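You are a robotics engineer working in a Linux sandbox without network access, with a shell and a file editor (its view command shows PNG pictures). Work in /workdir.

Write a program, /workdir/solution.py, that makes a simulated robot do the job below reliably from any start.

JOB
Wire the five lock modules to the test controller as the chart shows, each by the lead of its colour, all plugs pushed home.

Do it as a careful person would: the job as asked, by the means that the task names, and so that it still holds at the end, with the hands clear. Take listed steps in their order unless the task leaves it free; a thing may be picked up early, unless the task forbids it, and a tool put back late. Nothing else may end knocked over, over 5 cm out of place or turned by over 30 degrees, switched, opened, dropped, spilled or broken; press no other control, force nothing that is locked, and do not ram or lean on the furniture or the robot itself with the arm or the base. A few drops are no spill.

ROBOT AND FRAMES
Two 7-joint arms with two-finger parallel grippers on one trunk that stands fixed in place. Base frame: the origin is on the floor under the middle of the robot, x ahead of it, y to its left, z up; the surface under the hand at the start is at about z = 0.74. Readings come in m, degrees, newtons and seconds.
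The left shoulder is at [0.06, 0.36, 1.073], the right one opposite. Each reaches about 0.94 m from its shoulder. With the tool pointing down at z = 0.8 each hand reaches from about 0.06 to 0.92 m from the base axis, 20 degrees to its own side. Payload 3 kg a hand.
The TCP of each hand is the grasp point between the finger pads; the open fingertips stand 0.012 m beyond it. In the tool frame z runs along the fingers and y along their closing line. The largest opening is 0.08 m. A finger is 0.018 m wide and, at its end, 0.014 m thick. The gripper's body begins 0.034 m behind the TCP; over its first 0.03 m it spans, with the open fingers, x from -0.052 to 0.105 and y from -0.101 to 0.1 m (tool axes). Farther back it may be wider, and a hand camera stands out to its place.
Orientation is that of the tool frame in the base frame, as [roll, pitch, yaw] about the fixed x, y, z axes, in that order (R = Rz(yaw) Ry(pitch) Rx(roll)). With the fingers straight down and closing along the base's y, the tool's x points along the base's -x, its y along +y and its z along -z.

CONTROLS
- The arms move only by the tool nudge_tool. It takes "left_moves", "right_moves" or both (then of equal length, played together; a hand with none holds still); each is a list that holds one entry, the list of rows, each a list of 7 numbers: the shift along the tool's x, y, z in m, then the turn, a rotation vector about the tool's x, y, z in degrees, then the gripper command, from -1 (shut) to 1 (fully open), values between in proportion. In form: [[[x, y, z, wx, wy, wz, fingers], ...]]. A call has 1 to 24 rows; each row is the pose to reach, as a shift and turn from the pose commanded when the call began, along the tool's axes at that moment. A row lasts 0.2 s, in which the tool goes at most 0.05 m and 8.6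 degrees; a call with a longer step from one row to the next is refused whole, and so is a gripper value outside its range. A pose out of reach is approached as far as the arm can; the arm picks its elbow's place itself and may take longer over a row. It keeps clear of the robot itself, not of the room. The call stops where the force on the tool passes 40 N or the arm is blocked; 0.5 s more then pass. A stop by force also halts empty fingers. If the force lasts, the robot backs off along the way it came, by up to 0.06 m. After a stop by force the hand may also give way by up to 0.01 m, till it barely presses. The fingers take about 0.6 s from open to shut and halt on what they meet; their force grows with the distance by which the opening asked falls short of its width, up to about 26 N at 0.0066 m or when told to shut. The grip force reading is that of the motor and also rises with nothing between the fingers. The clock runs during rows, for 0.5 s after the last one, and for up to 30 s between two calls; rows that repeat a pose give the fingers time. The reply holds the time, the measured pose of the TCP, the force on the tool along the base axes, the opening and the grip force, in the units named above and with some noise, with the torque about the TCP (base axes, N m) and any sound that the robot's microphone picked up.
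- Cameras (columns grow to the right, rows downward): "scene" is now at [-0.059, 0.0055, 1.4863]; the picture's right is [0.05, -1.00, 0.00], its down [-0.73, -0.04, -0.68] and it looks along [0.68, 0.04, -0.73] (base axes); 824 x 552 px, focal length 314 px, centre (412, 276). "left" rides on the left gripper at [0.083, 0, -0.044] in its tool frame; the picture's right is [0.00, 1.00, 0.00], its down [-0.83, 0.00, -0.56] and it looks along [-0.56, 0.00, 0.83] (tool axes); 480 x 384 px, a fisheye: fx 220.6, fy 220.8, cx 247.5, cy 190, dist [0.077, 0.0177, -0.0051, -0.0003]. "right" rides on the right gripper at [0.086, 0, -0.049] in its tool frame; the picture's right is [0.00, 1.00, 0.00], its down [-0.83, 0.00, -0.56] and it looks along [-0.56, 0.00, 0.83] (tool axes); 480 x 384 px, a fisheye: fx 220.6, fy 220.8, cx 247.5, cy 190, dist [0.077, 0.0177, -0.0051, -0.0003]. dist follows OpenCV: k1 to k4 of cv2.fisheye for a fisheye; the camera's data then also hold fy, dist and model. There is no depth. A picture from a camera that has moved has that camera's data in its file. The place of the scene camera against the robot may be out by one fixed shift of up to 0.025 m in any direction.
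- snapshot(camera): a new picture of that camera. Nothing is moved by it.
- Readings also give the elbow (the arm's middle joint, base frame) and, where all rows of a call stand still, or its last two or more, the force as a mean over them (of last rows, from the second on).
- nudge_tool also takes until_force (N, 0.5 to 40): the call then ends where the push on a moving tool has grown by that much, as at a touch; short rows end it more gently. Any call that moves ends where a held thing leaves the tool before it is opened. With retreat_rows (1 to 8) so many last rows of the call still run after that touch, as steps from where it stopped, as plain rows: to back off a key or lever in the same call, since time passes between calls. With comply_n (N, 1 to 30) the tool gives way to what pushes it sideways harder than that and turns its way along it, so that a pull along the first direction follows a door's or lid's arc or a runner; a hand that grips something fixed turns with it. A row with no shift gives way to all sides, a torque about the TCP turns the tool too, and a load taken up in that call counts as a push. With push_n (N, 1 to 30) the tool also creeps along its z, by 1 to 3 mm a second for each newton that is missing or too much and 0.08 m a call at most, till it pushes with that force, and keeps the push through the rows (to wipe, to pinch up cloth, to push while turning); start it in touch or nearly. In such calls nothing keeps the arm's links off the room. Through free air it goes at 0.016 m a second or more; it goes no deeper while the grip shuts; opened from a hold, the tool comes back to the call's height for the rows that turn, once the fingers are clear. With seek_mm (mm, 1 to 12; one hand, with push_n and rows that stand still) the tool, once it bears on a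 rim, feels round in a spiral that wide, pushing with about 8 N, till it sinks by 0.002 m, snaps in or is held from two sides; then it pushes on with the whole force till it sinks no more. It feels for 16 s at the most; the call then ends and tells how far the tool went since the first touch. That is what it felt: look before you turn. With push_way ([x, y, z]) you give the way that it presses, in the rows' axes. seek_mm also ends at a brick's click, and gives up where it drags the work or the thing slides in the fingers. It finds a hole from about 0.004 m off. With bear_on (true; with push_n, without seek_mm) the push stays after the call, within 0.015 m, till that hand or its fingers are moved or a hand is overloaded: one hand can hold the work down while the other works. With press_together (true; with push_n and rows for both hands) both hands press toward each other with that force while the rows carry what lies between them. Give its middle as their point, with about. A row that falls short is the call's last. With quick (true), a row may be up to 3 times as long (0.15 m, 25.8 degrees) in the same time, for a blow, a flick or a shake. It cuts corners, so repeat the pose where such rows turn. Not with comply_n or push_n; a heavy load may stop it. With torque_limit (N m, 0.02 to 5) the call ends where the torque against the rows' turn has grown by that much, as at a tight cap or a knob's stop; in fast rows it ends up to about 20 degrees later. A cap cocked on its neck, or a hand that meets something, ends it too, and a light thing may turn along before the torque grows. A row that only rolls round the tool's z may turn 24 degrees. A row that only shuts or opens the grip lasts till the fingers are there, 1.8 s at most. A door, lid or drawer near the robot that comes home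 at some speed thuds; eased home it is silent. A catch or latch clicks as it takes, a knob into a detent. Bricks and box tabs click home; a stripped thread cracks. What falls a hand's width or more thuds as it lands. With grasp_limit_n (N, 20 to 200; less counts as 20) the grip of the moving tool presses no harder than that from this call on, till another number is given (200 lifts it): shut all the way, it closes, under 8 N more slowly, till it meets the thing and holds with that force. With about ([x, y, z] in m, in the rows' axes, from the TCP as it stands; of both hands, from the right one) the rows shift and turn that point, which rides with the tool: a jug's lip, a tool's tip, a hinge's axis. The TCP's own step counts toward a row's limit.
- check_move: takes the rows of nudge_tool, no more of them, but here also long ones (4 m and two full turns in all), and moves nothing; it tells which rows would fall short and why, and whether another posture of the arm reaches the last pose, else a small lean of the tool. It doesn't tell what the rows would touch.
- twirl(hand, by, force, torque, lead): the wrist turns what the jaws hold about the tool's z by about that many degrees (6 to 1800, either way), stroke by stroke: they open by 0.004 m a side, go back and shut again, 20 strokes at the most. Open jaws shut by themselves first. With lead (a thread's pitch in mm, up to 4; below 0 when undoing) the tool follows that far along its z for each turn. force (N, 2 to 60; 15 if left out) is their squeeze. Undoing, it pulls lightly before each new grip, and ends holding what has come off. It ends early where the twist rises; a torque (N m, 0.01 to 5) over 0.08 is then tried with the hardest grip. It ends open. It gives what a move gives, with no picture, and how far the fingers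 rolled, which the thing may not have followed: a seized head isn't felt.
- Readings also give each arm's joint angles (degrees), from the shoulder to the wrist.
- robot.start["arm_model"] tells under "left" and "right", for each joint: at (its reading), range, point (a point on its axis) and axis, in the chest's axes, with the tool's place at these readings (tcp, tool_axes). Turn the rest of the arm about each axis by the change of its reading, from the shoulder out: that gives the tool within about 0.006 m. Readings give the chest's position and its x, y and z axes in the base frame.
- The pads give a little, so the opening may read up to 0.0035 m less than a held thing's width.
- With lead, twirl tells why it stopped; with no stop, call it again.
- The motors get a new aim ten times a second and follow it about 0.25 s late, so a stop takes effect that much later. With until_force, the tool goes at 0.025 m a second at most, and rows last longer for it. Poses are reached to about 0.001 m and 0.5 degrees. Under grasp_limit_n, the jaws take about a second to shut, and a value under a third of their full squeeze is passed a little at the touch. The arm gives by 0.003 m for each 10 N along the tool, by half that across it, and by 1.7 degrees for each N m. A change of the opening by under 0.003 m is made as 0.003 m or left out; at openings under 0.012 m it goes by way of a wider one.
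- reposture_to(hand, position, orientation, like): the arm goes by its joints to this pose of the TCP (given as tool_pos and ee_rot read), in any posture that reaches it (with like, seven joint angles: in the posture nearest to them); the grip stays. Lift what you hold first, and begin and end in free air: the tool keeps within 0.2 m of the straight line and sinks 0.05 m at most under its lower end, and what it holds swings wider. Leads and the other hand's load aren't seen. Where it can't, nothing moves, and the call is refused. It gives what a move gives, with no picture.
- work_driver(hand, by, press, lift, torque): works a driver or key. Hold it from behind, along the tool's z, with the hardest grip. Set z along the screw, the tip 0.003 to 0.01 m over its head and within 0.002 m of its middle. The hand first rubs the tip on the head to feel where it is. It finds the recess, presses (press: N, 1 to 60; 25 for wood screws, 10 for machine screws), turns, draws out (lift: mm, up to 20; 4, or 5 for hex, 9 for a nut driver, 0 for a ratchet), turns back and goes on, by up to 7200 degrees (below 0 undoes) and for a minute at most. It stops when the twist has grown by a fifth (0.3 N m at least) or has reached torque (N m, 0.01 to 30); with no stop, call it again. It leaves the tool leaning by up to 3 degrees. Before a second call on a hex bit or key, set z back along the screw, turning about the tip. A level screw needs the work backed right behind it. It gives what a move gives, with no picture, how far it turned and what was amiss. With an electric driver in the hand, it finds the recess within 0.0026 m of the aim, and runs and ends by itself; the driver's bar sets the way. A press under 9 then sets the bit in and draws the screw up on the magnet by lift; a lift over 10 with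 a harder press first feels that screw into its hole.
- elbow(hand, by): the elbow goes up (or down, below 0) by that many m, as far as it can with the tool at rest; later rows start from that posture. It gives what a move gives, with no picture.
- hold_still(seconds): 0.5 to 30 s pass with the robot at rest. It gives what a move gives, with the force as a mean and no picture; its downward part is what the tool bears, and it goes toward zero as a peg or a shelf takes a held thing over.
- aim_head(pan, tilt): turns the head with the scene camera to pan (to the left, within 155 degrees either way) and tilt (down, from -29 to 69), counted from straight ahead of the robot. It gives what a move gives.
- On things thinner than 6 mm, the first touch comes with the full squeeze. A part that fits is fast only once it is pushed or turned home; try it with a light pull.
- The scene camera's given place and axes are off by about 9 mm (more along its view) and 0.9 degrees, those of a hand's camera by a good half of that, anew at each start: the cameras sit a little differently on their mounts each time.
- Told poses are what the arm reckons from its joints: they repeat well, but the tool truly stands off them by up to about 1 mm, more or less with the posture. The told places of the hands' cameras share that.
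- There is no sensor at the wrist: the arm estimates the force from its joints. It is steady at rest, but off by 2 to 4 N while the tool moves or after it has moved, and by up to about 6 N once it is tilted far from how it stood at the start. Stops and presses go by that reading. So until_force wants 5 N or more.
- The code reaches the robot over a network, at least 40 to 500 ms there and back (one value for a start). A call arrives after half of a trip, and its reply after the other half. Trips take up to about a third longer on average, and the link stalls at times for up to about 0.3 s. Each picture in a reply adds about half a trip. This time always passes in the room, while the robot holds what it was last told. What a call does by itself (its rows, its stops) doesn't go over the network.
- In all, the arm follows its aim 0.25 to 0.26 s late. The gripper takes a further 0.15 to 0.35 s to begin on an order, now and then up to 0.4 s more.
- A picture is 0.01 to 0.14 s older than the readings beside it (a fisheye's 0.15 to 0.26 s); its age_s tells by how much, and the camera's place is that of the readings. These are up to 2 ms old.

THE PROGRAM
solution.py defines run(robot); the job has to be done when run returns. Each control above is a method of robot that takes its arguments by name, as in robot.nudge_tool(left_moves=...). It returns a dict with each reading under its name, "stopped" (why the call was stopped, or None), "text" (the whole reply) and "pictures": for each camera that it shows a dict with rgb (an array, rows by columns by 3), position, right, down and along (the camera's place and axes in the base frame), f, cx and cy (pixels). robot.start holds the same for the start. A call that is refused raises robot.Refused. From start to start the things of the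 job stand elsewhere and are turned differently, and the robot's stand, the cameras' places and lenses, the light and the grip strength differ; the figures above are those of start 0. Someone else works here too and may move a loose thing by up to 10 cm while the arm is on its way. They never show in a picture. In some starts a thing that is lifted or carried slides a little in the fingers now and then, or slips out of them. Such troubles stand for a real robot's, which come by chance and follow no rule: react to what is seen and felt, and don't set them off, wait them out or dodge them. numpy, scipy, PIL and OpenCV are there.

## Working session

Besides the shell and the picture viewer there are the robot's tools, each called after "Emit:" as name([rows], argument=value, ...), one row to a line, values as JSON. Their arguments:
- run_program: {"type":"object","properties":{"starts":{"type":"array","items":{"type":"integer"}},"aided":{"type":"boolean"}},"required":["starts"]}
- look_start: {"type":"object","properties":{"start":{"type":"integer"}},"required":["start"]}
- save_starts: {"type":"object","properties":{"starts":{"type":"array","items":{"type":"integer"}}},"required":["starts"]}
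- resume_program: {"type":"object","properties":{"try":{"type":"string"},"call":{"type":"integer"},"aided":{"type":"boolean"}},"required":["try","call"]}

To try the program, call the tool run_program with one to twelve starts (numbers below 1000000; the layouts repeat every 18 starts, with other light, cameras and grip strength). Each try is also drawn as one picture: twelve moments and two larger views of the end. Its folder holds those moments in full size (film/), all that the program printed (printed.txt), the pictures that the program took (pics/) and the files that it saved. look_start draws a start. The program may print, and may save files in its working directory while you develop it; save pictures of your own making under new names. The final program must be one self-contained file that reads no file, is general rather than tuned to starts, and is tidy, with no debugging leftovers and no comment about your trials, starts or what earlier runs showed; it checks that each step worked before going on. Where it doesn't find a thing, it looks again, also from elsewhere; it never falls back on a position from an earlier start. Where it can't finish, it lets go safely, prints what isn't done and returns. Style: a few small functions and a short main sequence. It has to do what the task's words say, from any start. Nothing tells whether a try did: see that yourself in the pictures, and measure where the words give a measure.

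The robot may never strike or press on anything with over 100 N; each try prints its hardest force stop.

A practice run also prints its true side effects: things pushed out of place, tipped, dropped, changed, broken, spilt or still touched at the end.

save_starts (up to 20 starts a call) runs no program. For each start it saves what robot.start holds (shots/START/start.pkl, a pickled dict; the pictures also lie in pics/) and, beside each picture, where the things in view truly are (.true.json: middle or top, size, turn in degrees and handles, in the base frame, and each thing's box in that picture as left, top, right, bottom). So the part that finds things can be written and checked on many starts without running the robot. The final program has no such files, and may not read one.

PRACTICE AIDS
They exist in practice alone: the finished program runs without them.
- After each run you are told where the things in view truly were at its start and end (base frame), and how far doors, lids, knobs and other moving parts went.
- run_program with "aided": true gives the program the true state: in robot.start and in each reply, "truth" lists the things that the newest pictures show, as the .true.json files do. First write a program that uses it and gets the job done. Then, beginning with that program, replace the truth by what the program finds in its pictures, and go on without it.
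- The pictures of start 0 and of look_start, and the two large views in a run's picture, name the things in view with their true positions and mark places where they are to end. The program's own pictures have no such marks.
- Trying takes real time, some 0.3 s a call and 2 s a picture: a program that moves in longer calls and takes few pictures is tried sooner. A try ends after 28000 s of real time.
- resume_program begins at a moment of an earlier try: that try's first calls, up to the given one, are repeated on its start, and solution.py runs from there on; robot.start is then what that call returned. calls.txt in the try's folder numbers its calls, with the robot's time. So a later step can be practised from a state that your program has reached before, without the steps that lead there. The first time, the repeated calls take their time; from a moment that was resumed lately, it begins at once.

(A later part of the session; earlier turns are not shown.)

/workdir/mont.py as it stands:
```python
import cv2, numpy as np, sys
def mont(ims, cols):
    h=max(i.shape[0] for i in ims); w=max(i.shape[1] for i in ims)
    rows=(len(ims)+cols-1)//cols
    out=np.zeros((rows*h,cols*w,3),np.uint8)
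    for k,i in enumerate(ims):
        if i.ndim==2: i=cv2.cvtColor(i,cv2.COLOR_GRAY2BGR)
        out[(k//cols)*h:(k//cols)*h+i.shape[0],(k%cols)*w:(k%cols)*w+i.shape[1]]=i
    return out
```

```bash
cd /workdir && cat src/f_plan.py src/g_do.py src/z_run.py src/dev.py
```

```text
# ---------------------------------------------------------------- planning

# A side grip holds a plug as it goes into a socket. Its fingers may come down off the plug, at
# entry, and slide to it, brushing other cables aside. An end grip only serves to lay it elsewhere.
Grip = namedtuple("Grip", "cost hand pose entry opening turn kind plugs_in")
SIDE_TILT, SIDE_OPENING, END_OPENING = 12, 0.024, 0.036
TIPPING = 58


class Progress:
    """What is known of the job so far."""

    def __init__(self):
        self.filled, self.home, self.on_edge = set(), set(), set()
        self.loose, self.rows, self.tried = [], {}, Counter()

    def others(self, plug):
        return [other for other in self.loose if other.socket != plug.socket]


def grip_pose(plug_pose, turn, tilt, gap, shift=0.0):
    """The hand over a lying plug, with that gap between its fingertips and the table."""
    x, y, _ = carry(plug_pose, (shift, 0, 0))
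    tips = frame((x, y, gap + 0.009 * np.sin(np.radians(tilt))), angles(plug_pose)[0] + turn, tilt)
    return tips @ frame((0, 0, 0.012))


def wrist(cell, hand, pose):
    """Where the wrist stands from the shoulder, seen from above."""
    return carry(cell.bench[hand] @ pose, (0, 0, 0.207))[:2] - (0.06, 0.36 * HANDS[hand])


def reaches(cell, hand, pose):
    x, y = wrist(cell, hand, pose)
    twist = HANDS[hand] * (angles(pose)[0] - np.degrees(np.arctan2(y, x)))
    return np.hypot(x, y) < 0.775 and -170 < twist < 140 and abs(angles(pose)[0]) < 165


def cramp(cell, hand, pose):
    return 4 * max(0.40 - np.linalg.norm(wrist(cell, hand, pose)), 0)


@functools.cache
def hand_outline(opening):
    fingers = [(x, side * (opening / 2 + y), z) for x in (-0.009, 0.009) for side in (-1, 1)
               for y, z in ((0, -0.012), (0.014, -0.012), (0.014, 0.004), (0.022, 0.012), (0.035, 0.022))]
    parts = [flat([-0.021, 0.021], np.linspace(-0.102, 0.102, 21), 0.034), flat([0.055], [-0.018, 0.018], 0.043),
             flat([-0.115, -0.072], [-0.02, 0.02], 0.04), grid([-0.04, 0.055], [-0.045, 0.045], [0.12, 0.2, 0.3]), np.array(fingers)]
    return np.vstack([part.reshape(-1, 3) for part in parts])


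def is_clear(pose, opening, filled, margin=0.004):
    """Whether the hand would be clear of the rig and of the plugs that are in it."""
    x, y, z = carry(pose, hand_outline(opening)).T
    x, at_rig = x + margin, (y > -0.366 - margin) & (y < 0.29 + margin)
    height = np.select([x > 0.08, at_rig & (x > 0.044), at_rig & (x > 0.025), at_rig & (x > 0)], [1, 0.18, 0.095, 0.072])
    for name in filled:
        height = np.maximum(height, 0.044 * ((x > -0.037) & (np.abs(y - SOCKETS[name][0]) < 0.008 + margin)))
    return bool((z > height).all())


def at_socket(name):
    """The hand as it holds a plug that is home."""
    return raised(grip_pose(frame(socket_at(name) - (BODY[0] / 2, 0, 0)), 0, SIDE_TILT, 0.003, -0.003), SOCKET_Z - BODY[2] / 2)


def on_plugs(points, plugs):
    """Whether any of the points lies over one of the plugs."""
    return any((np.abs(carry(inv(plug.pose), points)[..., :2]) < BODY[:2] / 2 + 0.001).all(-1).any() for plug in plugs)


def under_hand(pose, opening):
    """Points on the table between the fingers and under them."""
    level = frame((*carry(pose, (0, 0, -0.012))[:2], 0.008), angles(pose)[0])
    along, out = np.arange(-0.010, 0.0101, 0.002), opening / 2 + np.arange(0, 0.0141, 0.002)
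    between = np.arange(-opening / 2 + 0.003, opening / 2 - 0.002, 0.002)
    return carry(level, flat(along, between, 0)), carry(level, flat(along, np.r_[-out, out], 0))


def laying_heading(plug):
    return np.clip(angles(plug.pose)[0], -90, 90)


def grip_ways(plug, job):
    """(turn, entry, tilts, opening, gap, shift) of each way in which a hand may take the plug."""
    if plug.socket in job.on_edge:
        return [(turn, 0, (22,), END_OPENING + 0.01, 0.006, 0.004) for turn in (90, -90)]
    return ([(0, entry, (SIDE_TILT,), SIDE_OPENING, 0.003, -0.003) for entry in (0, 0.012, -0.012, 0.024, -0.024, 0.036)]
            + [(180, 0, (0, 12), SIDE_OPENING, 0.003, 0)]
            + [(turn, 0, (0, 12, 22), END_OPENING, 0.006 + plug.pose[2, 3] * 2 - BODY[2], 0) for turn in (90, -90)])


def grips(cell, plug, job, hands=tuple(HANDS)):
    """The ways to take a plug, the cheapest first."""
    others, found = job.others(plug), []
    back = laying_heading(plug) - angles(plug.pose)[0]
    for (turn, entry, tilts, opening, gap, shift), hand in itertools.product(grip_ways(plug, job), hands):
        _, under = under_hand(grip_pose(plug.pose, turn, 0, gap, shift), opening)
        gap = max(gap, 0.005 * (clutter(plug, under).mean() > 0.02))
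        for tilt in tilts:
            pose, start = (grip_pose(plug.pose, turn, tilt, gap, shift + s) for s in (0, entry))
            if all(is_clear(p, opening, job.filled) and reaches(cell, hand, p) for p in (pose, start)) \
                    and abs(angles(pose)[0] + back) < 150:
                between, landing = under_hand(start, opening)
                plugs_in = turn == 0 and reaches(cell, hand, at_socket(plug.socket))
                kind = plug.socket, turn, entry
                cost = (12 * min(clutter(plug, between).mean(), 0.12) + 1.5 * clutter(plug, landing).mean() + 8 * abs(entry)
                        + 3 * on_plugs(landing, others) + 0.8 * on_plugs(under, others) + (not plugs_in)
                        + 0.5 * job.tried[kind] + 0.3 * job.tried[kind, hand] + cramp(cell, hand, pose)
                        + 0.2 * (HANDS[hand] * (plug.pose[1, 3] + SOCKETS[plug.socket][0] + 0.04) < 0))
                found.append(Grip(cost, hand, pose, start, opening, turn, kind, plugs_in))
                break
    return sorted(found, key=lambda grip: grip.cost)


def other_end(name):
    return next(end for end in WIRING[COLOUR[name]] if end != name)


def overstretch(plug, pose, job):
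    """By how much the lead would fall short with this plug at that pose."""
    for other in job.loose:
        if other.socket == other_end(plug.socket):
            return max(apart(pose, other.pose) - 0.53, 0)
    return max(apart(pose, frame(socket_at(other_end(plug.socket)) - (0.06, 0, 0))) - 0.41, 0)


def would_cover(plug, pose, job):
    """Whether that plug's cable, once it is plugged in, is likely to pass over the pose."""
    x, y, lane = *pose[:2, 3], SOCKETS[plug.socket][0]
    return x > min(job.rows[plug.colour], -0.11) - 0.04 and min(lane - 0.045, 0) < y < max(lane + 0.045, 0)


def harm(plug, job):
    """What plugging this one in now does to the loose ones: its cable may come to lie on them, their
    leads may have to wrap round it, and a flat plug at its other end may be twisted onto its edge."""
    lane, kind = SOCKETS[plug.socket]
    cost = 0.0
    for other in job.others(plug):
        goal = SOCKETS[other.socket][0]
        if other.colour == plug.colour:
            cost += 0.6 * (kind == "flat" and abs(goal) > abs(lane))
        elif job.rows[other.colour] > min(job.rows[plug.colour], -0.09) and (lane - goal) * (other.pose[1, 3] - lane) > 0:
            cost += 8 * abs(lane - goal)
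        cost += 1.2 * would_cover(plug, other.pose, job)
    return cost + 15 * overstretch(plug, frame(socket_at(plug.socket) - (0.1, 0, 0)), job)


def choose(cell, job):
    """The plug to take next and its grip. One that would be shut in against the rig goes first."""
    options = [(harm(plug, job) + grip.cost - 0.9 * (not grip.plugs_in) + 0.5 * abs(SOCKETS[plug.socket][0] + 0.04), plug, grip)
               for plug in job.loose for grip in grips(cell, plug, job)[:1]]
    options.sort(key=lambda option: option[0])
    dbg_options(options)
    shut_in = [(cost, plug, grip) for cost, plug, grip in options[1:] if options[0][2].plugs_in
               and plug.pose[0, 3] > -0.11 and would_cover(options[0][1], plug.pose, job) and not job.tried[grip.kind]]
    return (shut_in + options)[0][1:] if options else (None, None)


def free_spots(cell, hand, plug, held, job):
    """Poses of the hand that lay the plug where a side grip can take it to its socket, the best first."""
    others, spots = job.others(plug), []
    takers = [taker for taker in HANDS if reaches(cell, taker, at_socket(plug.socket))]
    heading = laying_heading(plug)
    for x, y, turned in grid(np.arange(-0.24, -0.12, 0.012), plug.pose[1, 3] + np.arange(-0.3, 0.3, 0.015),
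                             [heading, heading / 2, 0] if plug.socket in job.on_edge else [heading]).reshape(-1, 3):
        spot = frame((x, y, plug.pose[2, 3]), turned)
        pose, next_grip = spot @ inv(held), grip_pose(spot, 0, SIDE_TILT, 0.003)
        if abs(y) < 0.46 and reaches(cell, hand, pose) and is_clear(pose, END_OPENING, job.filled) \
                and is_clear(next_grip, SIDE_OPENING, job.filled, 0.025):
            bed, room = (carry(spot, flat(np.arange(-a, a, 0.002), np.arange(-b, b, 0.002), -0.002))
                         for a, b in ((0.022, 0.012), (0.035, 0.034)))
            cost = (8 * clutter(plug, bed).mean() + 3 * clutter(plug, room).mean() + 3 * on_plugs(room, others)
                    + 3 * apart(spot, plug.pose) + 30 * overstretch(plug, spot, job) + cramp(cell, hand, pose)
                    + 0.2 * sum(would_cover(other, spot, job) for other in others)
                    + 5 * (not any(reaches(cell, taker, frame((0, 0.03 * HANDS[hand], 0)) @ next_grip) for taker in takers)))
            spots.append((cost, pose))
    return [pose for _, pose in sorted(spots, key=lambda spot: spot[0])]


# ---------------------------------------------------------------- handling

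CARRY_Z = 0.07


def approach(cell, hand, pose, socket):
    """Takes a hand to a pose over the table, while the other makes way for it and its socket."""
    idle, = HANDS.keys() - {hand}
    side = HANDS[idle]
    aside = side * max(0.3, side * pose[1, 3] + 0.45, side * SOCKETS[socket][0] + 0.45)
    return cell.travel({hand: pose, idle: frame((-0.2, aside, 0.22), 0, -10)})


def look_closely(cell, hand, plug, heading):
    """The plug as seen from just above it, or None."""
    x, y = plug.pose[:2, 3]
    if not approach(cell, hand, frame((min(x, -0.03), y, 0.10), heading, 4), plug.socket):
        return None
    seen = find_plugs(cell.look(hand), plug.colour, (x - 0.045, x + 0.045), (y - 0.045, y + 0.045), 0.0005)
    seen = [new for new in seen if apart(new.pose, plug.pose) < 0.025]
    dbg_close(cell, hand, plug, seen)
    return seen[0]._replace(socket=plug.socket) if seen else None


def holds(cell, hand):
    return cell.fingers[hand] == 0 and cell.width(hand) > 0.008


def take(cell, plug, grip, job):
    """Grips and lifts the plug; gives its pose in the hand, or None."""
    hand = grip.hand
    cell.fingers[hand] = grip.opening
    if not cell.move({hand: [raised(grip.entry, 0.05), raised(grip.entry, 0.016)]}, step=0.03):
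        return None
    cell.move({hand: [grip.entry, grip.pose]}, step=0.003, until_force=10)
    dbg("down", (cell.pose(hand)[:3, 3] - grip.pose[:3, 3]) * 1000)
    if not cell.is_at(hand, grip.pose):
        return None
    width, here = cell.grip(hand, 0.0), cell.pose(hand)
    dbg("width", width)
    if abs(grip.turn) == 90:
        if not BODY[0] - 0.003 < width < grip.opening - 0.007:
            return None
        height = plug.pose[2, 3]
    elif abs(width - BODY[1] + 0.001) < 0.0017:
        height = BODY[2] / 2
    elif abs(width - BODY[2] + 0.001) < 0.0015:
        height = BODY[1] / 2
        if SOCKETS[plug.socket][1] == "flat":
            job.on_edge.add(plug.socket)
            return None
    else:
        return None
    level = frame((*here[:2, 3], height), angles(here)[0])
    centre = carry(level, (carry(inv(level), plug.pose[:3, 3])[0], 0, 0))
    tipping = TIPPING * grip.turn / 90 * (plug.socket in job.on_edge)
    held = inv(here) @ frame(centre, angles(here)[0] - grip.turn, 0, tipping)
    return held if cell.move({hand: [at_height(here, 0.045)]}, step=0.015) and holds(cell, hand) else None


def lay(cell, hand, poses):
    """Sets the held plug down at the first of these poses that the hand gets to."""
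    for pose in poses:
        path = [at_height(cell.pose(hand), CARRY_Z), at_height(pose, CARRY_Z), raised(pose, 0.015)]
        if holds(cell, hand) and cell.can_follow(hand, [*path, pose]) and cell.move({hand: path}, step=0.03):
            cell.move({hand: [raised(pose, 0.002)]}, step=0.003, until_force=8)
            return


def let_go(cell, hand):
    """Opens the fingers a little and draws the hand up and away from the rig."""
    if cell.fingers[hand] == 0:
        cell.grip(hand, max(cell.width(hand) + 0.009, SIDE_OPENING))
    here = cell.pose(hand)
    clear = frame((min(here[0, 3] - 0.005, -0.06), here[1, 3], max(here[2, 3], 0.11)), *angles(here))
    cell.move({hand: [frame((-0.004, 0, 0.025)) @ here, clear]})


def snaps(cell, hand, feel):
    """Pushes the held plug, gently at first or feeling for the socket; whether it snapped home."""
    cell.heard("snap")
    if feel:
        cell.push(hand, 30, 0.4, seek_mm=4)
    else:
        cell.push(hand, 10, 1.4)
        dbg_pushed(cell, hand, "light")
    if "snap" not in cell.sounds or not feel:
        cell.push(hand, 30, 1.6)
    dbg_pushed(cell, hand, "feel" if feel else "plain")
    return cell.heard("snap")


def plug_in(cell, hand, name, held):
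    """Carries the held plug to its socket and pushes it home; whether it snapped in."""
    def before(gap, drop=0.0):
        return frame(socket - (BODY[0] / 2 + gap, 0, drop)) @ inv(held)

    socket = socket_at(name)
    path = [at_height(cell.pose(hand), CARRY_Z), at_height(before(0.05), CARRY_Z), before(0.032, 0.003)]
    if not (cell.can_follow(hand, [*path, before(0)]) and cell.move({hand: path}, step=0.03) and holds(cell, hand)):
        return False
    view = cell.look(hand)
    seen = find_socket(view, name, 0.004)
    socket = socket if seen is None else seen
    dbg_held(cell, hand, name, held, view, seen)
    for feel in (False, True):
        if not (cell.move({hand: [before(PIN[SOCKETS[name][1]] + 0.004)]}, step=0.006) and holds(cell, hand)):
            break
        if snaps(cell, hand, feel):
            return True
    cell.move({hand: [before(0.032)]}, step=0.006)
    return False


def move_plug(cell, plug, grip, job):
    """Takes a plug to its socket or else to a better place on the table; whether it could be taken."""
    hand = grip.hand
    seen = look_closely(cell, hand, plug, angles(grip.pose)[0])
    options = grips(cell, seen, job, [hand]) if seen else []
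    grip = options[0] if options else grip
    job.tried.update([grip.kind, (grip.kind, hand)])
    dbg("grip", plug.socket, hand, grip.kind[1:], "t%.0f" % angles(grip.pose)[1], grip.cost, grip.plugs_in)
    held = take(cell, seen, grip, job) if options else None
    if held is not None and grip.plugs_in and plug_in(cell, hand, plug.socket, held):
        job.home.add(plug.socket)
    elif held is not None and holds(cell, hand):
        spots = free_spots(cell, hand, plug._replace(pose=seen.pose), held, job)
        lay(cell, hand, [*spots[:60:10], grip.pose])
        dbg("lay", (cell.pose(hand) @ held)[:3, 3], angles(cell.pose(hand) @ held))
    if abs(grip.turn) == 90:
        job.on_edge.discard(plug.socket)
    let_go(cell, hand)
    return held is not None


def press_home(cell, name, job):
    """Takes hold of a plug that sticks in its socket and pushes it home."""
    pose = at_socket(name)
    hand = min(HANDS, key=lambda hand: np.linalg.norm(wrist(cell, hand, pose)))
    if approach(cell, hand, frame((-0.04, 0, 0.05)) @ pose, name) and cell.move({hand: [raised(pose, 0.025)]}):
        if cell.move({hand: [pose]}, step=0.003, until_force=10) and cell.grip(hand, 0.0) > 0.008:
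            cell.push(hand, 30, 2.0)
            dbg_pushed(cell, hand, "again " + name)
            if cell.pose(hand)[0, 3] > pose[0, 3] - 0.002:
                job.home.add(name)
    let_go(cell, hand)


def wire(cell, job):
    """Looks, moves one plug, and looks again, till all are home."""
    misses = 0
    for _ in range(MAX_STEPS):
        job.filled, job.loose = survey(cell, misses)
        job.home &= set() if cell.heard("pop") else job.filled
        for colour in {plug.colour for plug in job.loose}:
            job.rows.setdefault(colour, np.mean([plug.pose[0, 3] for plug in job.loose if plug.colour == colour]))
        plug, grip = choose(cell, job)
        if len(job.home) == len(SOCKETS):
            return
        if job.filled - job.home:
            press_home(cell, min(job.filled - job.home), job)
        elif plug and move_plug(cell, plug, grip, job):
            misses = 0
        else:
            misses += 1
            if misses > 7:
                raise GiveUp("no further plug can be taken")
    raise GiveUp("too many attempts")


MAX_STEPS = 26


def run(robot):
    cell, job = Cell(robot), Progress()
    hook(cell)
    try:
        calibrate(cell)
        wire(cell, job)
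    except GiveUp as reason:
        print("Stopped:", reason)
    finally:
        dbg("DONE", len(job.home), sorted(SOCKETS.keys() - job.home))
        save_log()

import pickle, os
LOG = []
CELL = []
def fmt(a):
    if isinstance(a, np.ndarray): return np.array2string(np.round(a, 4 if np.abs(a).max(initial=0) < 1.5 else 1), separator=',', suppress_small=True).replace(' ', '').replace('\n', '')
    if isinstance(a, (float, np.floating)): return '%.4g' % a
    return str(a)
LINES = []
def dbg(*a):
    line = ' '.join(['[%5.1f]' % (CELL[0].state['time'] if CELL else 0), *[fmt(x) for x in a]])
    LINES.append(line)
    if not CELL or a[0] == 'DONE': print(line)
def hook(cell):
    CELL.append(cell); cell.truth = []
    look = cell.look
    def look2(hand):
        import sys
        view = look(hand)
        f = sys._getframe(1)
        tag = f.f_code.co_name if not f.f_code.co_name.startswith('<') else f.f_back.f_code.co_name
        LOG.append(dict(hand=hand, tag=tag, pic=view.picture, pose=view.pose.copy(), grip=cell.pose(hand), width=cell.width(hand), bench=cell.bench[hand].copy(), time=cell.state['time'], joints=cell.state[hand + '_joint angles'], truth=cell.truth))
        view.k = len(LOG) - 1
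        return view
    cell.look = look2
    class Spy:
        def __init__(s, r): s.r = r; s.n = 0
        def __getattr__(s, name):
            a = getattr(s.r, name)
            if not callable(a) or name in ('Refused', 'start'): return a
            def call(**kw):
                r = a(**kw); s.n += 1
                if name == 'snapshot': cell.truth = r.get('truth', [])
                if r.get('stopped') or r.get('heard', 'snap') != 'snap':
                    dbg('   call', s.n, name, str(r.get('stopped'))[:110], r.get('heard', ''), [v for k, v in r.items() if 'first touch' in k])
                return r
            return call
    cell.robot = Spy(cell.robot)
def true_plugs(cell, hand, truth=None):
    out = []
    for t in (cell.truth if truth is None else truth):
        if t['name'].endswith('plug'):
            col = t['name'].split()[0]
            p = inv(cell.bench[hand]) @ frame(t['centre'], t['yaw'] + 90, t['tilt'] - 90)
            out.append((col, p @ frame((-0.002 if col == 'green' else 0, 0, 0))))
    return out
def save_log():
    pickle.dump(LOG, open('log.pkl', 'wb')); open('log.txt', 'w').write('\n'.join(LINES) + '\n')
def nearest_true(cell, hand, colour, pose, truth=None):
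    P = [p for c, p in true_plugs(cell, hand, truth) if c == colour]
    return min(P, key=lambda p: apart(p, pose)) if P else None
def perr(pose, true):
    if true is None: return '?'
    d = inv(frame(true[:3, 3], angles(true)[0])) @ pose
    return '(%.1f %.1f %.1f h%.0f p%.0f)' % (*(d[:3, 3] * 1000), angles(d)[0], angles(true)[1])
def dbg_survey(cell, plugs, done, views):
    out = []
    for p in plugs:
        l = LOG[p.view.k]; t = nearest_true(cell, l['hand'], p.colour, p.pose, l['truth'])
        bad = t is not None and (apart(t, p.pose) > 0.008 or 20 < abs(wrap(angles(t)[0] - angles(p.pose)[0])) < 160)
        out.append('%s:%.0f,%.0f,%.0f/%.1f%s' % (p.socket, *(p.pose[:2, 3] * 1000), angles(p.pose)[0], p.score, '!BAD' + perr(p.pose, t) if bad else ''))
    dbg('survey #%d' % (len(LOG) - 2), 'MISSING' if len(plugs) + len(done) < 10 else '', *out, 'in %d min %.2f' % (len(done), min([max(shows_plug_in(v, n) for v in views) for n in done], default=0)))
def dbg_options(options):
    dbg('  opts', *['%s:%.1f%s' % (p.socket, c, '' if g.plugs_in else 'r') for c, p, g in sorted(options, key=lambda o: o[0])])
def dbg_close(cell, hand, plug, seen):
    dbg('close #%d' % (len(LOG) - 1), plug.socket, *(['%.2f' % seen[0].score, perr(seen[0].pose, nearest_true(cell, hand, plug.colour, seen[0].pose))] if seen else ['NOT SEEN']))
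HELD = {}
def dbg_held(cell, hand, name, held, view, seen):
    LOG[-1].update(held=held, colour=COLOUR[name], socket=name); HELD.update(held=held, name=name)
    p = cell.pose(hand) @ held
    dbg('held #%d' % (len(LOG) - 1), perr(p, nearest_true(cell, hand, COLOUR[name], p)), 'sock', None if seen is None else np.round((seen - socket_at(name))[1:] * 1000, 1), 'j', np.round(cell.state[hand + '_joint angles'])[[0, 2, 4, 5]].astype(int))
def dbg_pushed(cell, hand, tag):
    p = cell.pose(hand) @ HELD['held']
    dbg('pushed', tag, '%.1f' % (-1000 * (BODY[0] / 2 + p[0, 3])), 'snap' if 'snap' in cell.sounds else '')
def dbg_can(reply):
    if 'would fall short' in reply['text']: dbg('CANNOT', reply['text'][:200].replace('\n', ' '))
def dbg_short(cell, goal):
    if not cell.state.get('stopped'):
        dbg('SHORT', *[(h, fmt((cell.pose(h)[:3, 3] - p[:3, 3]) * 1000), fmt(angles(cell.pose(h)) - angles(p)), cell.state[h + '_joint angles']) for h, p in goal.items() if not cell.is_at(h, p)])
```

```bash
cd /workdir && cat src/b_rig.py src/d_cal.py; cat brief.py mk.py t9.py t13.py; ls; ls tries 2>/dev/null | tail
```

```text
# ---------------------------------------------------------------- finding the rig

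def rig_pattern(step):
    """Points on and round the rig, with the brightness and warmth that they should show."""
    rows = []
    for y in np.arange(-0.40, 0.33, step):
        case = next((n for n, (mid, half, _) in CASES.items() if abs(y - mid) < half), None)
        beside = not -0.366 < y < 0.29
        label = case == "controller" and abs((y + 0.021) % 0.042 - 0.021) < 0.015
        if beside:
            rows += [(x, y, 0.0, 0.6, 0.0) for x in (-0.02, 0.0, 0.02)]
            continue
        top = CASES[case][2] if case else 0.065
        front, lid, warm = {None: (0.15, 0.3, 0.0), "controller": (0.25, 0.5, -1.0)}.get(case, (0.45, 0.8, 1.0))
        rows += [(-0.022, y, 0.0, 0.6, 0.0)]
        rows += [(0.0, y, z, front, warm) for z in (0.012, 0.024, 0.043)]
        rows += [(0.0, y, 0.055, *((0.45, 0.0) if label else (front, warm))),
                 (0.013, y, top, *((0.85, 0.0) if label else (lid, warm))), (0.023, y, top, lid, warm)]
        if case in ("KEYPAD", "POWER") and abs(y - CASES[case][0]) < 0.032:
            rows += [(0.044, y, z, 0.1, 0.0) for z in (0.10, 0.13)] if case == "KEYPAD" else [(0.025, y, 0.077, 0.1, 0.0)]
    rows = np.array(rows)
    return rows[:, :3], rows[:, 3:]


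def match_rig(view, xs, ys, headings, step):
    """The place (x, y, heading) among the given ones where the view looks most like the rig."""
    points, wanted = rig_pattern(step)
    rgb = cv2.GaussianBlur(view.rgb, (0, 0), 0.8) + 8
    warmth = np.log(rgb[..., 0] / rgb[..., 2])
    looks = np.dstack([np.log(rgb.mean(2)), np.clip(warmth - np.median(warmth), -0.2, 0.2)])
    wanted = (wanted - wanted.mean(0)) / wanted.std(0)
    shifts = grid(xs, ys, [TABLE_Z]).reshape(-1, 1, 3)
    best = (-1.0, None)
    for heading in headings:
        seen = view.sample(shifts + carry(frame(heading=heading), points), looks)
        seen -= seen.mean(1, keepdims=True)
        score = ((seen * wanted).mean(1) / (seen.std(1) + 0.02)).mean(1)
        k = score.argmax()
        best = max(best, (score[k], (*shifts[k, 0, :2], heading)), key=lambda b: b[0])
    return best[0], np.array(best[1])


def rig_in_scene(view):
    _, (x, y, heading) = match_rig(view, np.arange(0.45, 0.95, 0.012), np.arange(-0.35, 0.35, 0.012),
                                   np.arange(-30, 31, 3.0), 0.014)
    near = np.arange(-0.016, 0.017, 0.002)
    return match_rig(view, x + near, y + near, heading + np.arange(-3, 3.1, 0.5), 0.005)


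def rig_from_hand(view):
    """The shift and turn of the bench frame that puts the near sockets on dark spots, or None."""
    light, eye = np.log(cv2.GaussianBlur(view.rgb.mean(2), (0, 0), 0.6) + 4), view.pose[:3, 3]
    ring = [(0, 0, 0), (0, 0.01, 0), (0, -0.01, 0), *grid([0], [-0.007, 0, 0.007], [-0.007, 0.007]).reshape(-1, 3)]
    points = np.array([socket_at(name) + ring for name in SOCKETS if faces(view, name)])
    shifts = grid(np.arange(-0.055, 0.055, 0.0015), np.arange(-0.055, 0.055, 0.0015), [0]).reshape(-1, 1, 3)
    best, found = 0.55, None
    for heading in np.arange(-4, 4.1, 0.5):
        turn = frame((0, eye[1], 0), heading) @ frame((0, -eye[1], 0))
        seen = view.sample(carry(turn, points.reshape(-1, 3) + shifts), light).reshape(len(shifts), len(points), -1)
        score = np.tanh(np.maximum(seen[..., 1:].min(2) - seen[..., 0], 0) / 0.35).mean(1)
        if score.max() > best:
            best, found = score.max(), turn @ frame(shifts[score.argmax(), 0])
    dbg("hand rig", best)
    return found


def faces(view, name):
    way = socket_at(name) - view.pose[:3, 3]
    return abs(way[1]) < 0.95 * way[0]

# ---------------------------------------------------------------- calibration

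def pad_points(cell, hand):
    y = cell.width(hand) / 2 + 0.0055
    return carry(cell.pose(hand), [[0.0007, y, -0.003], [0.0007, -y, -0.003]])


def find_pads(views, expected):
    """The pixels of the two pads, which alone are black in all the views, or None."""
    light = cv2.GaussianBlur(np.max([view.rgb.max(2) for view in views], 0), (0, 0), 0.7)
    found = []
    for u, v in views[-1].pixels(expected).astype(int):
        window = light[v - 55:v + 55, u - 45:u + 45]
        dark = np.percentile(window, 4)
        mask = ndimage.binary_opening(window < dark + 0.33 * (np.median(window) - dark), np.ones((3, 3)))
        blobs, _ = ndimage.label(mask)
        sizes = np.bincount(blobs[mask], minlength=2)
        if not 650 < sizes.max() < 2200:
            return None
        found.append(np.array(ndimage.center_of_mass(blobs == sizes.argmax()))[::-1] + (u - 45, v - 55))
    return np.array(found)


def find_socket(view, name, reach=0.007):
    """The middle of an empty socket, in the plane of the rig's face, or None."""
    res, (width, height) = 0.0002, OPENING[SOCKETS[name][1]]
    points = socket_at(name) + grid([0.0], *(np.arange(-n, n + 1) * res for n in (
        round((reach + width / 2 + 0.002) / res), round((reach + height / 2 + 0.002) / res))))[0]
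    light = np.log(view.sample(points).mean(2) + 4)
    model = np.zeros((round(width / res) + 20 | 1, round(height / res) + 20 | 1), np.float32)
    model[10:-10, 10:-10] = -1
    if SOCKETS[name][1] != "flat":
        model[np.linalg.norm(np.indices(model.shape) - len(model) // 2, axis=0) * res > width / 2] = 0
    match = cv2.matchTemplate(light, cv2.GaussianBlur(model, (0, 0), 2.5), cv2.TM_CCOEFF_NORMED)
    i, j = np.unravel_index(match.argmax(), match.shape)
    if match[i, j] < 0.65 or not (0 < i < match.shape[0] - 1 and 0 < j < match.shape[1] - 1):
        return None
    return points[i + model.shape[0] // 2, j + model.shape[1] // 2]


def sockets_seen(view):
    """(view, name, pixel) of the empty sockets that are near and face the camera."""
    points = {name: find_socket(view, name) for name in SOCKETS if faces(view, name)}
    return [(view, name, view.pixels(point)) for name, point in points.items() if point is not None]


def adjust(cell, hand, pads, sockets):
    """Fits the camera's seat and the bench frame to the sightings; gives the error in pixels.

    pads is (view, base-frame points, pixels); sockets holds (view, name, pixel).
    """
    def misses(p):
        fix, bench = frame(p[:3], *p[3:6]), frame(p[6:9], p[9])
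        view, points, pixels = pads
        errors = [view.pixels(points, told_pose(view.picture) @ fix) - pixels]
        errors += [v.pixels(carry(bench, socket_at(name)), told_pose(v.picture) @ fix) - pixel
                   for v, name, pixel in sockets]
        priors = [p[:3] / 0.02, p[3:6] / 0.5, (p[6:] - start[6:]) / [1, 1, np.inf, 100], [(p[8] - TABLE_Z) / 0.0012]]
        return np.concatenate([np.vstack(errors).ravel() / 0.5, *priors])

    start = np.concatenate([np.zeros(6), cell.bench[hand][:3, 3], angles(cell.bench[hand])[:1]])
    fit = least_squares(misses, start, loss="soft_l1", f_scale=2.0, x_scale=[0.002] * 3 + [1] * 3 + [0.002] * 3 + [1])
    cell.lens_fix[hand], cell.bench[hand] = frame(fit.x[:3], *fit.x[3:6]), frame(fit.x[6:9], fit.x[9])
    return 0.5 * np.median(np.abs(fit.fun[:-11]))


def sight_pads(cell):
    """Each hand's pads as its camera shows them over several spots of the table."""
    views, pads = {hand: [] for hand in HANDS}, {}
    for x, y in ((-0.22, 0.22), (-0.17, 0.30), (-0.20, 0.38), (-0.15, 0.42)):
        cell.move({hand: [frame((x, side * y, 0.075), 0, -15)] for hand, side in HANDS.items()})
        for hand in HANDS:
            views[hand].append(cell.look(hand))
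            points = pad_points(cell, hand)
            pixels = find_pads(views[hand], points)
            if len(views[hand]) > 1 and pixels is not None:
                pads[hand] = views[hand][-1], carry(cell.bench[hand], points), pixels
        if len(pads) == 2:
            return pads
    raise GiveUp("the cameras can't be calibrated")


def calibrate(cell):
    """Finds the rig, and where each hand's camera truly sits, from its pads and the sockets."""
    picture = cell.state["pictures"]["scene"]
    score, (x, y, heading) = rig_in_scene(View(picture, told_pose(picture)))
    dbg("scene", score, x, y, heading)
    cell.bench = {hand: frame((x, y, TABLE_Z), heading) for hand in HANDS}
    pads, sockets = sight_pads(cell), {hand: [] for hand in HANDS}
    for hand in HANDS:
        adjust(cell, hand, pads[hand], [])
    for x, z, *ys in ((-0.11, 0.115, 0.14, -0.16), (-0.065, 0.075, 0.02, -0.26), (-0.065, 0.075, 0.21, -0.06)):
        cell.move({hand: [frame((x, y, z), 0, 27)] for hand, y in zip(HANDS, ys)})
        for hand in HANDS:
            view = cell.look(hand)
            if not sockets[hand]:
                correction = rig_from_hand(view)
                if correction is None:
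                    continue
                cell.bench[hand] = cell.bench[hand] @ correction
                view.pose = cell.camera(hand, view.picture)
            sockets[hand] += sockets_seen(view)
            error = adjust(cell, hand, pads[hand], sockets[hand])
            dbg("cal", hand, len(sockets[hand]), error, cell.lens_fix[hand][:3, 3] * 1000, angles(cell.lens_fix[hand]), cell.bench[hand][:3, 3] * 1000, angles(cell.bench[hand])[0])
import sys,re
def brief(run,t0=0,t1=1e9):
    line=''
    for l in open(f'runs/{run}/log.txt').read().split('\n'):
        if not l: continue
        t=float(l[1:l.index(']')]); b=l[l.index(']')+1:].strip()
        if not t0<=t<=t1 or b.startswith(('opts','cal ','scene','hand rig','pushed light')) or 'it sank' in b: continue
        if b.startswith('survey'):
            if line: print(line)
            line='%3.0f %s%s'%(t,b.split()[1],' MISS' if 'MISSING' in b else ''); continue
        w=b.split()
        if w[0]=='down':
            d=eval(b[5:]); b='' if max(map(abs,d))<2 else 'down'+str([round(x) for x in d]).replace(' ','')
        elif w[0]=='close':
            m=re.search(r'\((\S+) (\S+) (\S+) h(\S+) p(\S+)\)',b)
            b=w[2]+(' NOTSEEN' if 'NOT' in b else ' '+w[3]+('' if not m or (abs(float(m[1]))<4.5 and abs(float(m[2]))<3.5 and abs(float(m[5]))<8 and not 10<abs(float(m[4]))<170) else m[0]))
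        elif w[0]=='grip': b=w[2][0]+w[3]+w[4]+w[5]+('' if float(w[6])<1.3 else ' c%.1f'%float(w[6]))
        elif w[0]=='width': b='w%.0f'%(float(w[1])*1000)
        elif w[0]=='held':
            m=re.search(r'\((\S+) (\S+) (\S+) h(\S+) p(\S+)\)',b)
            b='' if not m or (max(abs(float(m[i])) for i in (1,2,3))<3 and abs(float(m[5]))<6) else 'held'+m[0]
        elif w[0]=='pushed': b=('OK' if w[1]=='plain' else 'ok-'+w[1]) if 'snap' in b else 'FAIL '+' '.join(w[1:])
        elif w[0]=='lay':
            a=eval(w[1]); c=eval(w[2]); b='lay %d,%d,%d h%d'%(a[0]*1000,a[1]*1000,a[2]*1000,c[0])
        elif w[0]=='SHORT': b='' if re.match(r"SHORT \('\w+', '\[([5-9]|1[0-3])\.\d*,-?[0-2]\.",b) else re.sub(r"[' ]|\.\d+",'',b)
        elif w[0]=='call' and 'by as much as' in b: b='touch'
        elif w[0]=='call': b='!'+re.sub(r'\(\w+ hand\)','',' '.join(w[1:]).replace('nudge_tool stopped in ',''))[:60]
        if b: line+=' '+b[:110]
    print(line)
a=sys.argv[1:]
if len(a)>1 and '_' not in a[1]: brief(a[0],*map(float,a[1:]))
else:
    for r in a: print(r); brief(r)
# usage: mk.py run test.py -> solution.py with that run's calibration
exec(open('load.py').read())
g=L(sys.argv[1]); B={};F={}
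for l in g: B[l['hand']]=l['bench'].tolist(); F[l['hand']]=(inv(inv(l['bench'])@told_pose(l['pic']))@l['pose']).tolist()
src=''.join(open(f).read() for f in sorted(glob.glob('src/[a-y]_*.py')))+open('src/dev.py').read()
src+=f'''
MAX_STEPS=22
def restore(robot):
    cell=Cell(robot); hook(cell)
    cell.bench={{h:np.array(v) for h,v in {B}.items()}}; cell.lens_fix={{h:np.array(v) for h,v in {F}.items()}}
    cell.fingers={{h:(0.0 if cell.state[h+'_grip_force']>8 else cell.width(h)) for h in HANDS}}
    return cell
'''+open(sys.argv[2]).read()
open('solution.py','w').write(src)
exec(open('load.py').read())
for a in sys.argv[1:]: exec(a)
H=pickle.load(open('held013.pkl','rb')); E=[]; ims=[]; E0=[]
t0=time.time()
for s,k,l in H:
    v=V(l); p=l['grip']@l['held']
    t=min([q for c,q in TP(l) if c==l['colour']],key=lambda q:apart(q,p))
    if abs(wrap(angles(t)[0]-angles(p)[0]))>90:
        t=t@frame(heading=180)
    size=BODY if l['width']>0.013 else BODY[[0,2,1]]
    q=find_socket(v,l['socket'],0.004)
    if q is not None: t=frame(q-socket_at(l['socket']))@t
    f,sc=fit_held(v,l['colour'],p,size[2])
    tip=(0.0225,0,0)
    d=(carry(f,tip)-carry(t,tip))*1000; dp=angles(f)[1]-angles(t)[1]
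    ok=l['width']>0.013 and abs(angles(t)[0])<8
    if ok: E.append([*d,dp,sc]); E0.append([*(carry(p,tip)-carry(t,tip))*1000,-angles(t)[1]])
    if abs(dp)>5 or abs(d[0])>3.5 or abs(d[2])>2 or not ok or abs(angles(t)[1])>8:
        u0,v0=v.pixels(p[:3,3]).astype(int)
        im=cv2.resize(bgr(v.rgb[v0-55:v0+45,u0-35:u0+35]),None,fx=2.5,fy=2.5,interpolation=cv2.INTER_CUBIC)
        for q in v.pixels(carry(f,grid([-1,1],[-.7,0,.7],[-1,1]).reshape(-1,3)[[0,1,2,3,4,5,7,9,11]]*size/2)): cv2.circle(im,(int((q[0]-u0+35.5)*2.5),int((q[1]-v0+55.5)*2.5)),1,(255,0,255),-1)
        cv2.putText(im,'x%.0f z%.1f p%.0f/%.0f'%(d[0],d[2],angles(f)[1],angles(t)[1]),(2,243),0,0.45,(0,255,255),1)
        ims.append(label(im,f'{s} {k} {sc:.2f}'))
E=np.array(E); print(len(E),'fit',np.round(np.median(E,0),2),np.round(E.std(0),2),np.round(np.percentile(np.abs(E-np.median(E,0)),80,0),2),E[:,4].min(),(time.time()-t0)/len(E)); print('prior',np.round(np.median(E0,0),2),np.round(np.std(E0,0),2),np.round(np.percentile(np.abs(E0),80,0),2),len(ims))
if ims: cv2.imwrite('v/a.png',mont(ims[:32],8))
exec(open('load.py').read())
def dbg_options(o): pass
for run in sys.argv[1:]:
    g=L(run); k=[i for i,l in enumerate(g) if l['tag']=='survey'][0]
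    class C:
        bench={l['hand']:l['bench'] for l in g[k:k+2]}; fingers={}
        def travel(p): pass
        def look(h): v=V(g[k+(h=='right')]); v.k=0; return v
    def dbg_survey(*a): pass
    job=Progress(); t0=time.time(); job.filled,job.loose=survey(C,0)
    for colour in WIRING: job.rows[colour]=np.mean([p.pose[0,3] for p in job.loose if p.colour==colour])
    print(run,time.time()-t0,{c:round(x*1000) for c,x in job.rows.items()},{p.socket:round(p.pose[1,3]*1000) for p in job.loose})
    out=[]
    while job.loose:
        t0=time.time(); p,gr=choose(C,job); t1=time.time()-t0
        if p is None: break
        out.append('%s(%s%s %.1f)'%(p.socket,gr.hand[0],'' if gr.plugs_in else ' R t%.0f'%angles(gr.pose)[1],harm(p,job)))
        if gr.plugs_in: job.filled.add(p.socket); job.loose=job.others(p)
        else:
            held=inv(gr.pose)@p.pose; t0=time.time(); (free_spots(C,gr.hand,p,held,job) or print(out,angles(gr.pose),gr.pose[:3,3],angles(p.pose))); s=free_spots(C,gr.hand,p,held,job)[0]@held; t2=time.time()-t0
            out[-1]+='->%d,%d'%(s[0,3]*1000,s[1,3]*1000); job.loose=job.others(p)+[p._replace(pose=s)]
        if len(out)>18: break
    print('  ',*out,t1,t2)
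# un-roll geometry
pp=frame((-0.2,0.2,0.008),90)
for turn in (90,-90):
    here=grip_pose(pp,turn,22,0.006); held=inv(here)@frame(pp[:3,3],90,0,TIPPING*turn/90); print(angles(here),angles(pp@inv(held)),(pp@inv(held))[:3,3])
ba.py
ba0.pkl
base.py
brief.py
build.sh
close.py
ex1.py
ex2.py
ex3.py
ex4.py
ex5.py
ex6.py
ex7.py
geo.py
held009.pkl
held013.pkl
load.py
mk.py
mont.py
orth.py
pics
pushes.py
replay.py
runs
shots
solution.py
src
src_009
start0
t1.py
t10.py
t11.py
t12.py
t13.py
t14.py
t15.py
t16.py
t2.py
t3.py
t4.py
t5.py
t6.py
t7.py
t8.py
t9.py
v
x.py
```

View /workdir/start0/pics/000_scene.png

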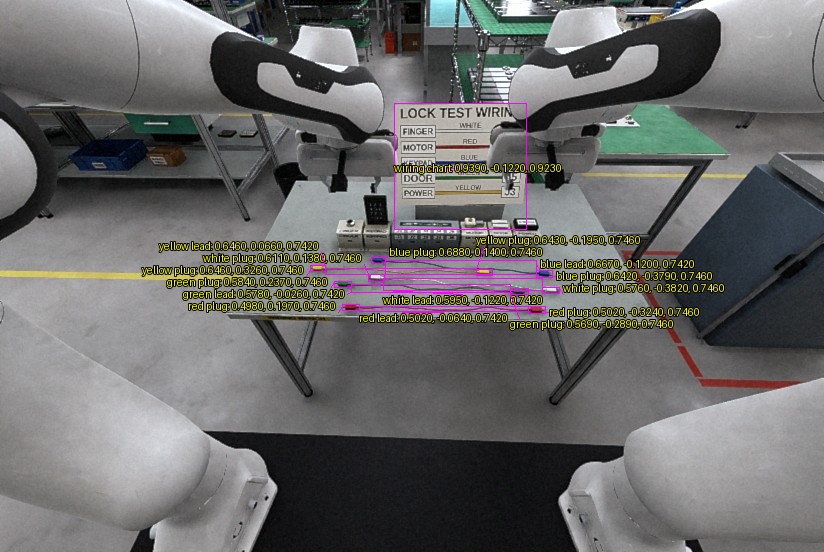

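```bash
cd /workdir && ls runs | tail -12; cat orth.py load.py; python3 orth.py 013_start2 0 013_start2 4 013_start2 7 013_start2 -1 013_start7 0 013_start7 -1
```

```text
010_start9
011_start4
012_start4
013_start1
013_start14
013_start16
013_start2
013_start3
013_start4
013_start6
013_start7
013_start9
# usage: orth.py run k [run k ...]  -> merged survey orthos in v/a.png
exec(open('load.py').read())
a=sys.argv[1:]; ims=[]; cache={}
for r,k in zip(a[::2],a[1::2]):
    g=cache.setdefault(r,None) or L(r); cache[r]=g; k=int(k)
    if k<0: k=[i for i,l in enumerate(g) if l['tag']=='survey' and l['hand']=='left'][k]
    xs=np.arange(0.03,-0.30,-0.0012)
    im=np.hstack([bgr(V(g[k]).sample(flat(xs,np.arange(0.40,-0.02,-0.0012),0.006))),bgr(V(g[k+1]).sample(flat(xs,np.arange(-0.02,-0.46,-0.0012),0.006)))])
    ims.append(label(im,f'{r} #{k} t={g[k]["time"]:.0f}'))
cv2.imwrite('v/a.png',mont(ims,2 if len(ims)>1 else 1))
import pickle,glob,sys
from mont import mont
for f in sorted(glob.glob('src/[a-y]_*.py')): exec(open(f).read())
exec(open('src/dev.py').read())
def L(run): return pickle.load(open(f'runs/{run}/log.pkl','rb'))
def V(l): return View(l['pic'],l['pose'])
def bgr(a): return np.clip(a,0,255).astype(np.uint8)[:,:,::-1].copy()
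def label(im,t): cv2.putText(im,str(t),(4,14),0,0.5,(0,255,255),1); return im

def L2(run): return pickle.load(open(f'runs/{run}/log2.pkl','rb'))
def TP(l):
    class C: bench={l['hand']:l['bench']}
    return true_plugs(C,l['hand'],l['truth'])
```

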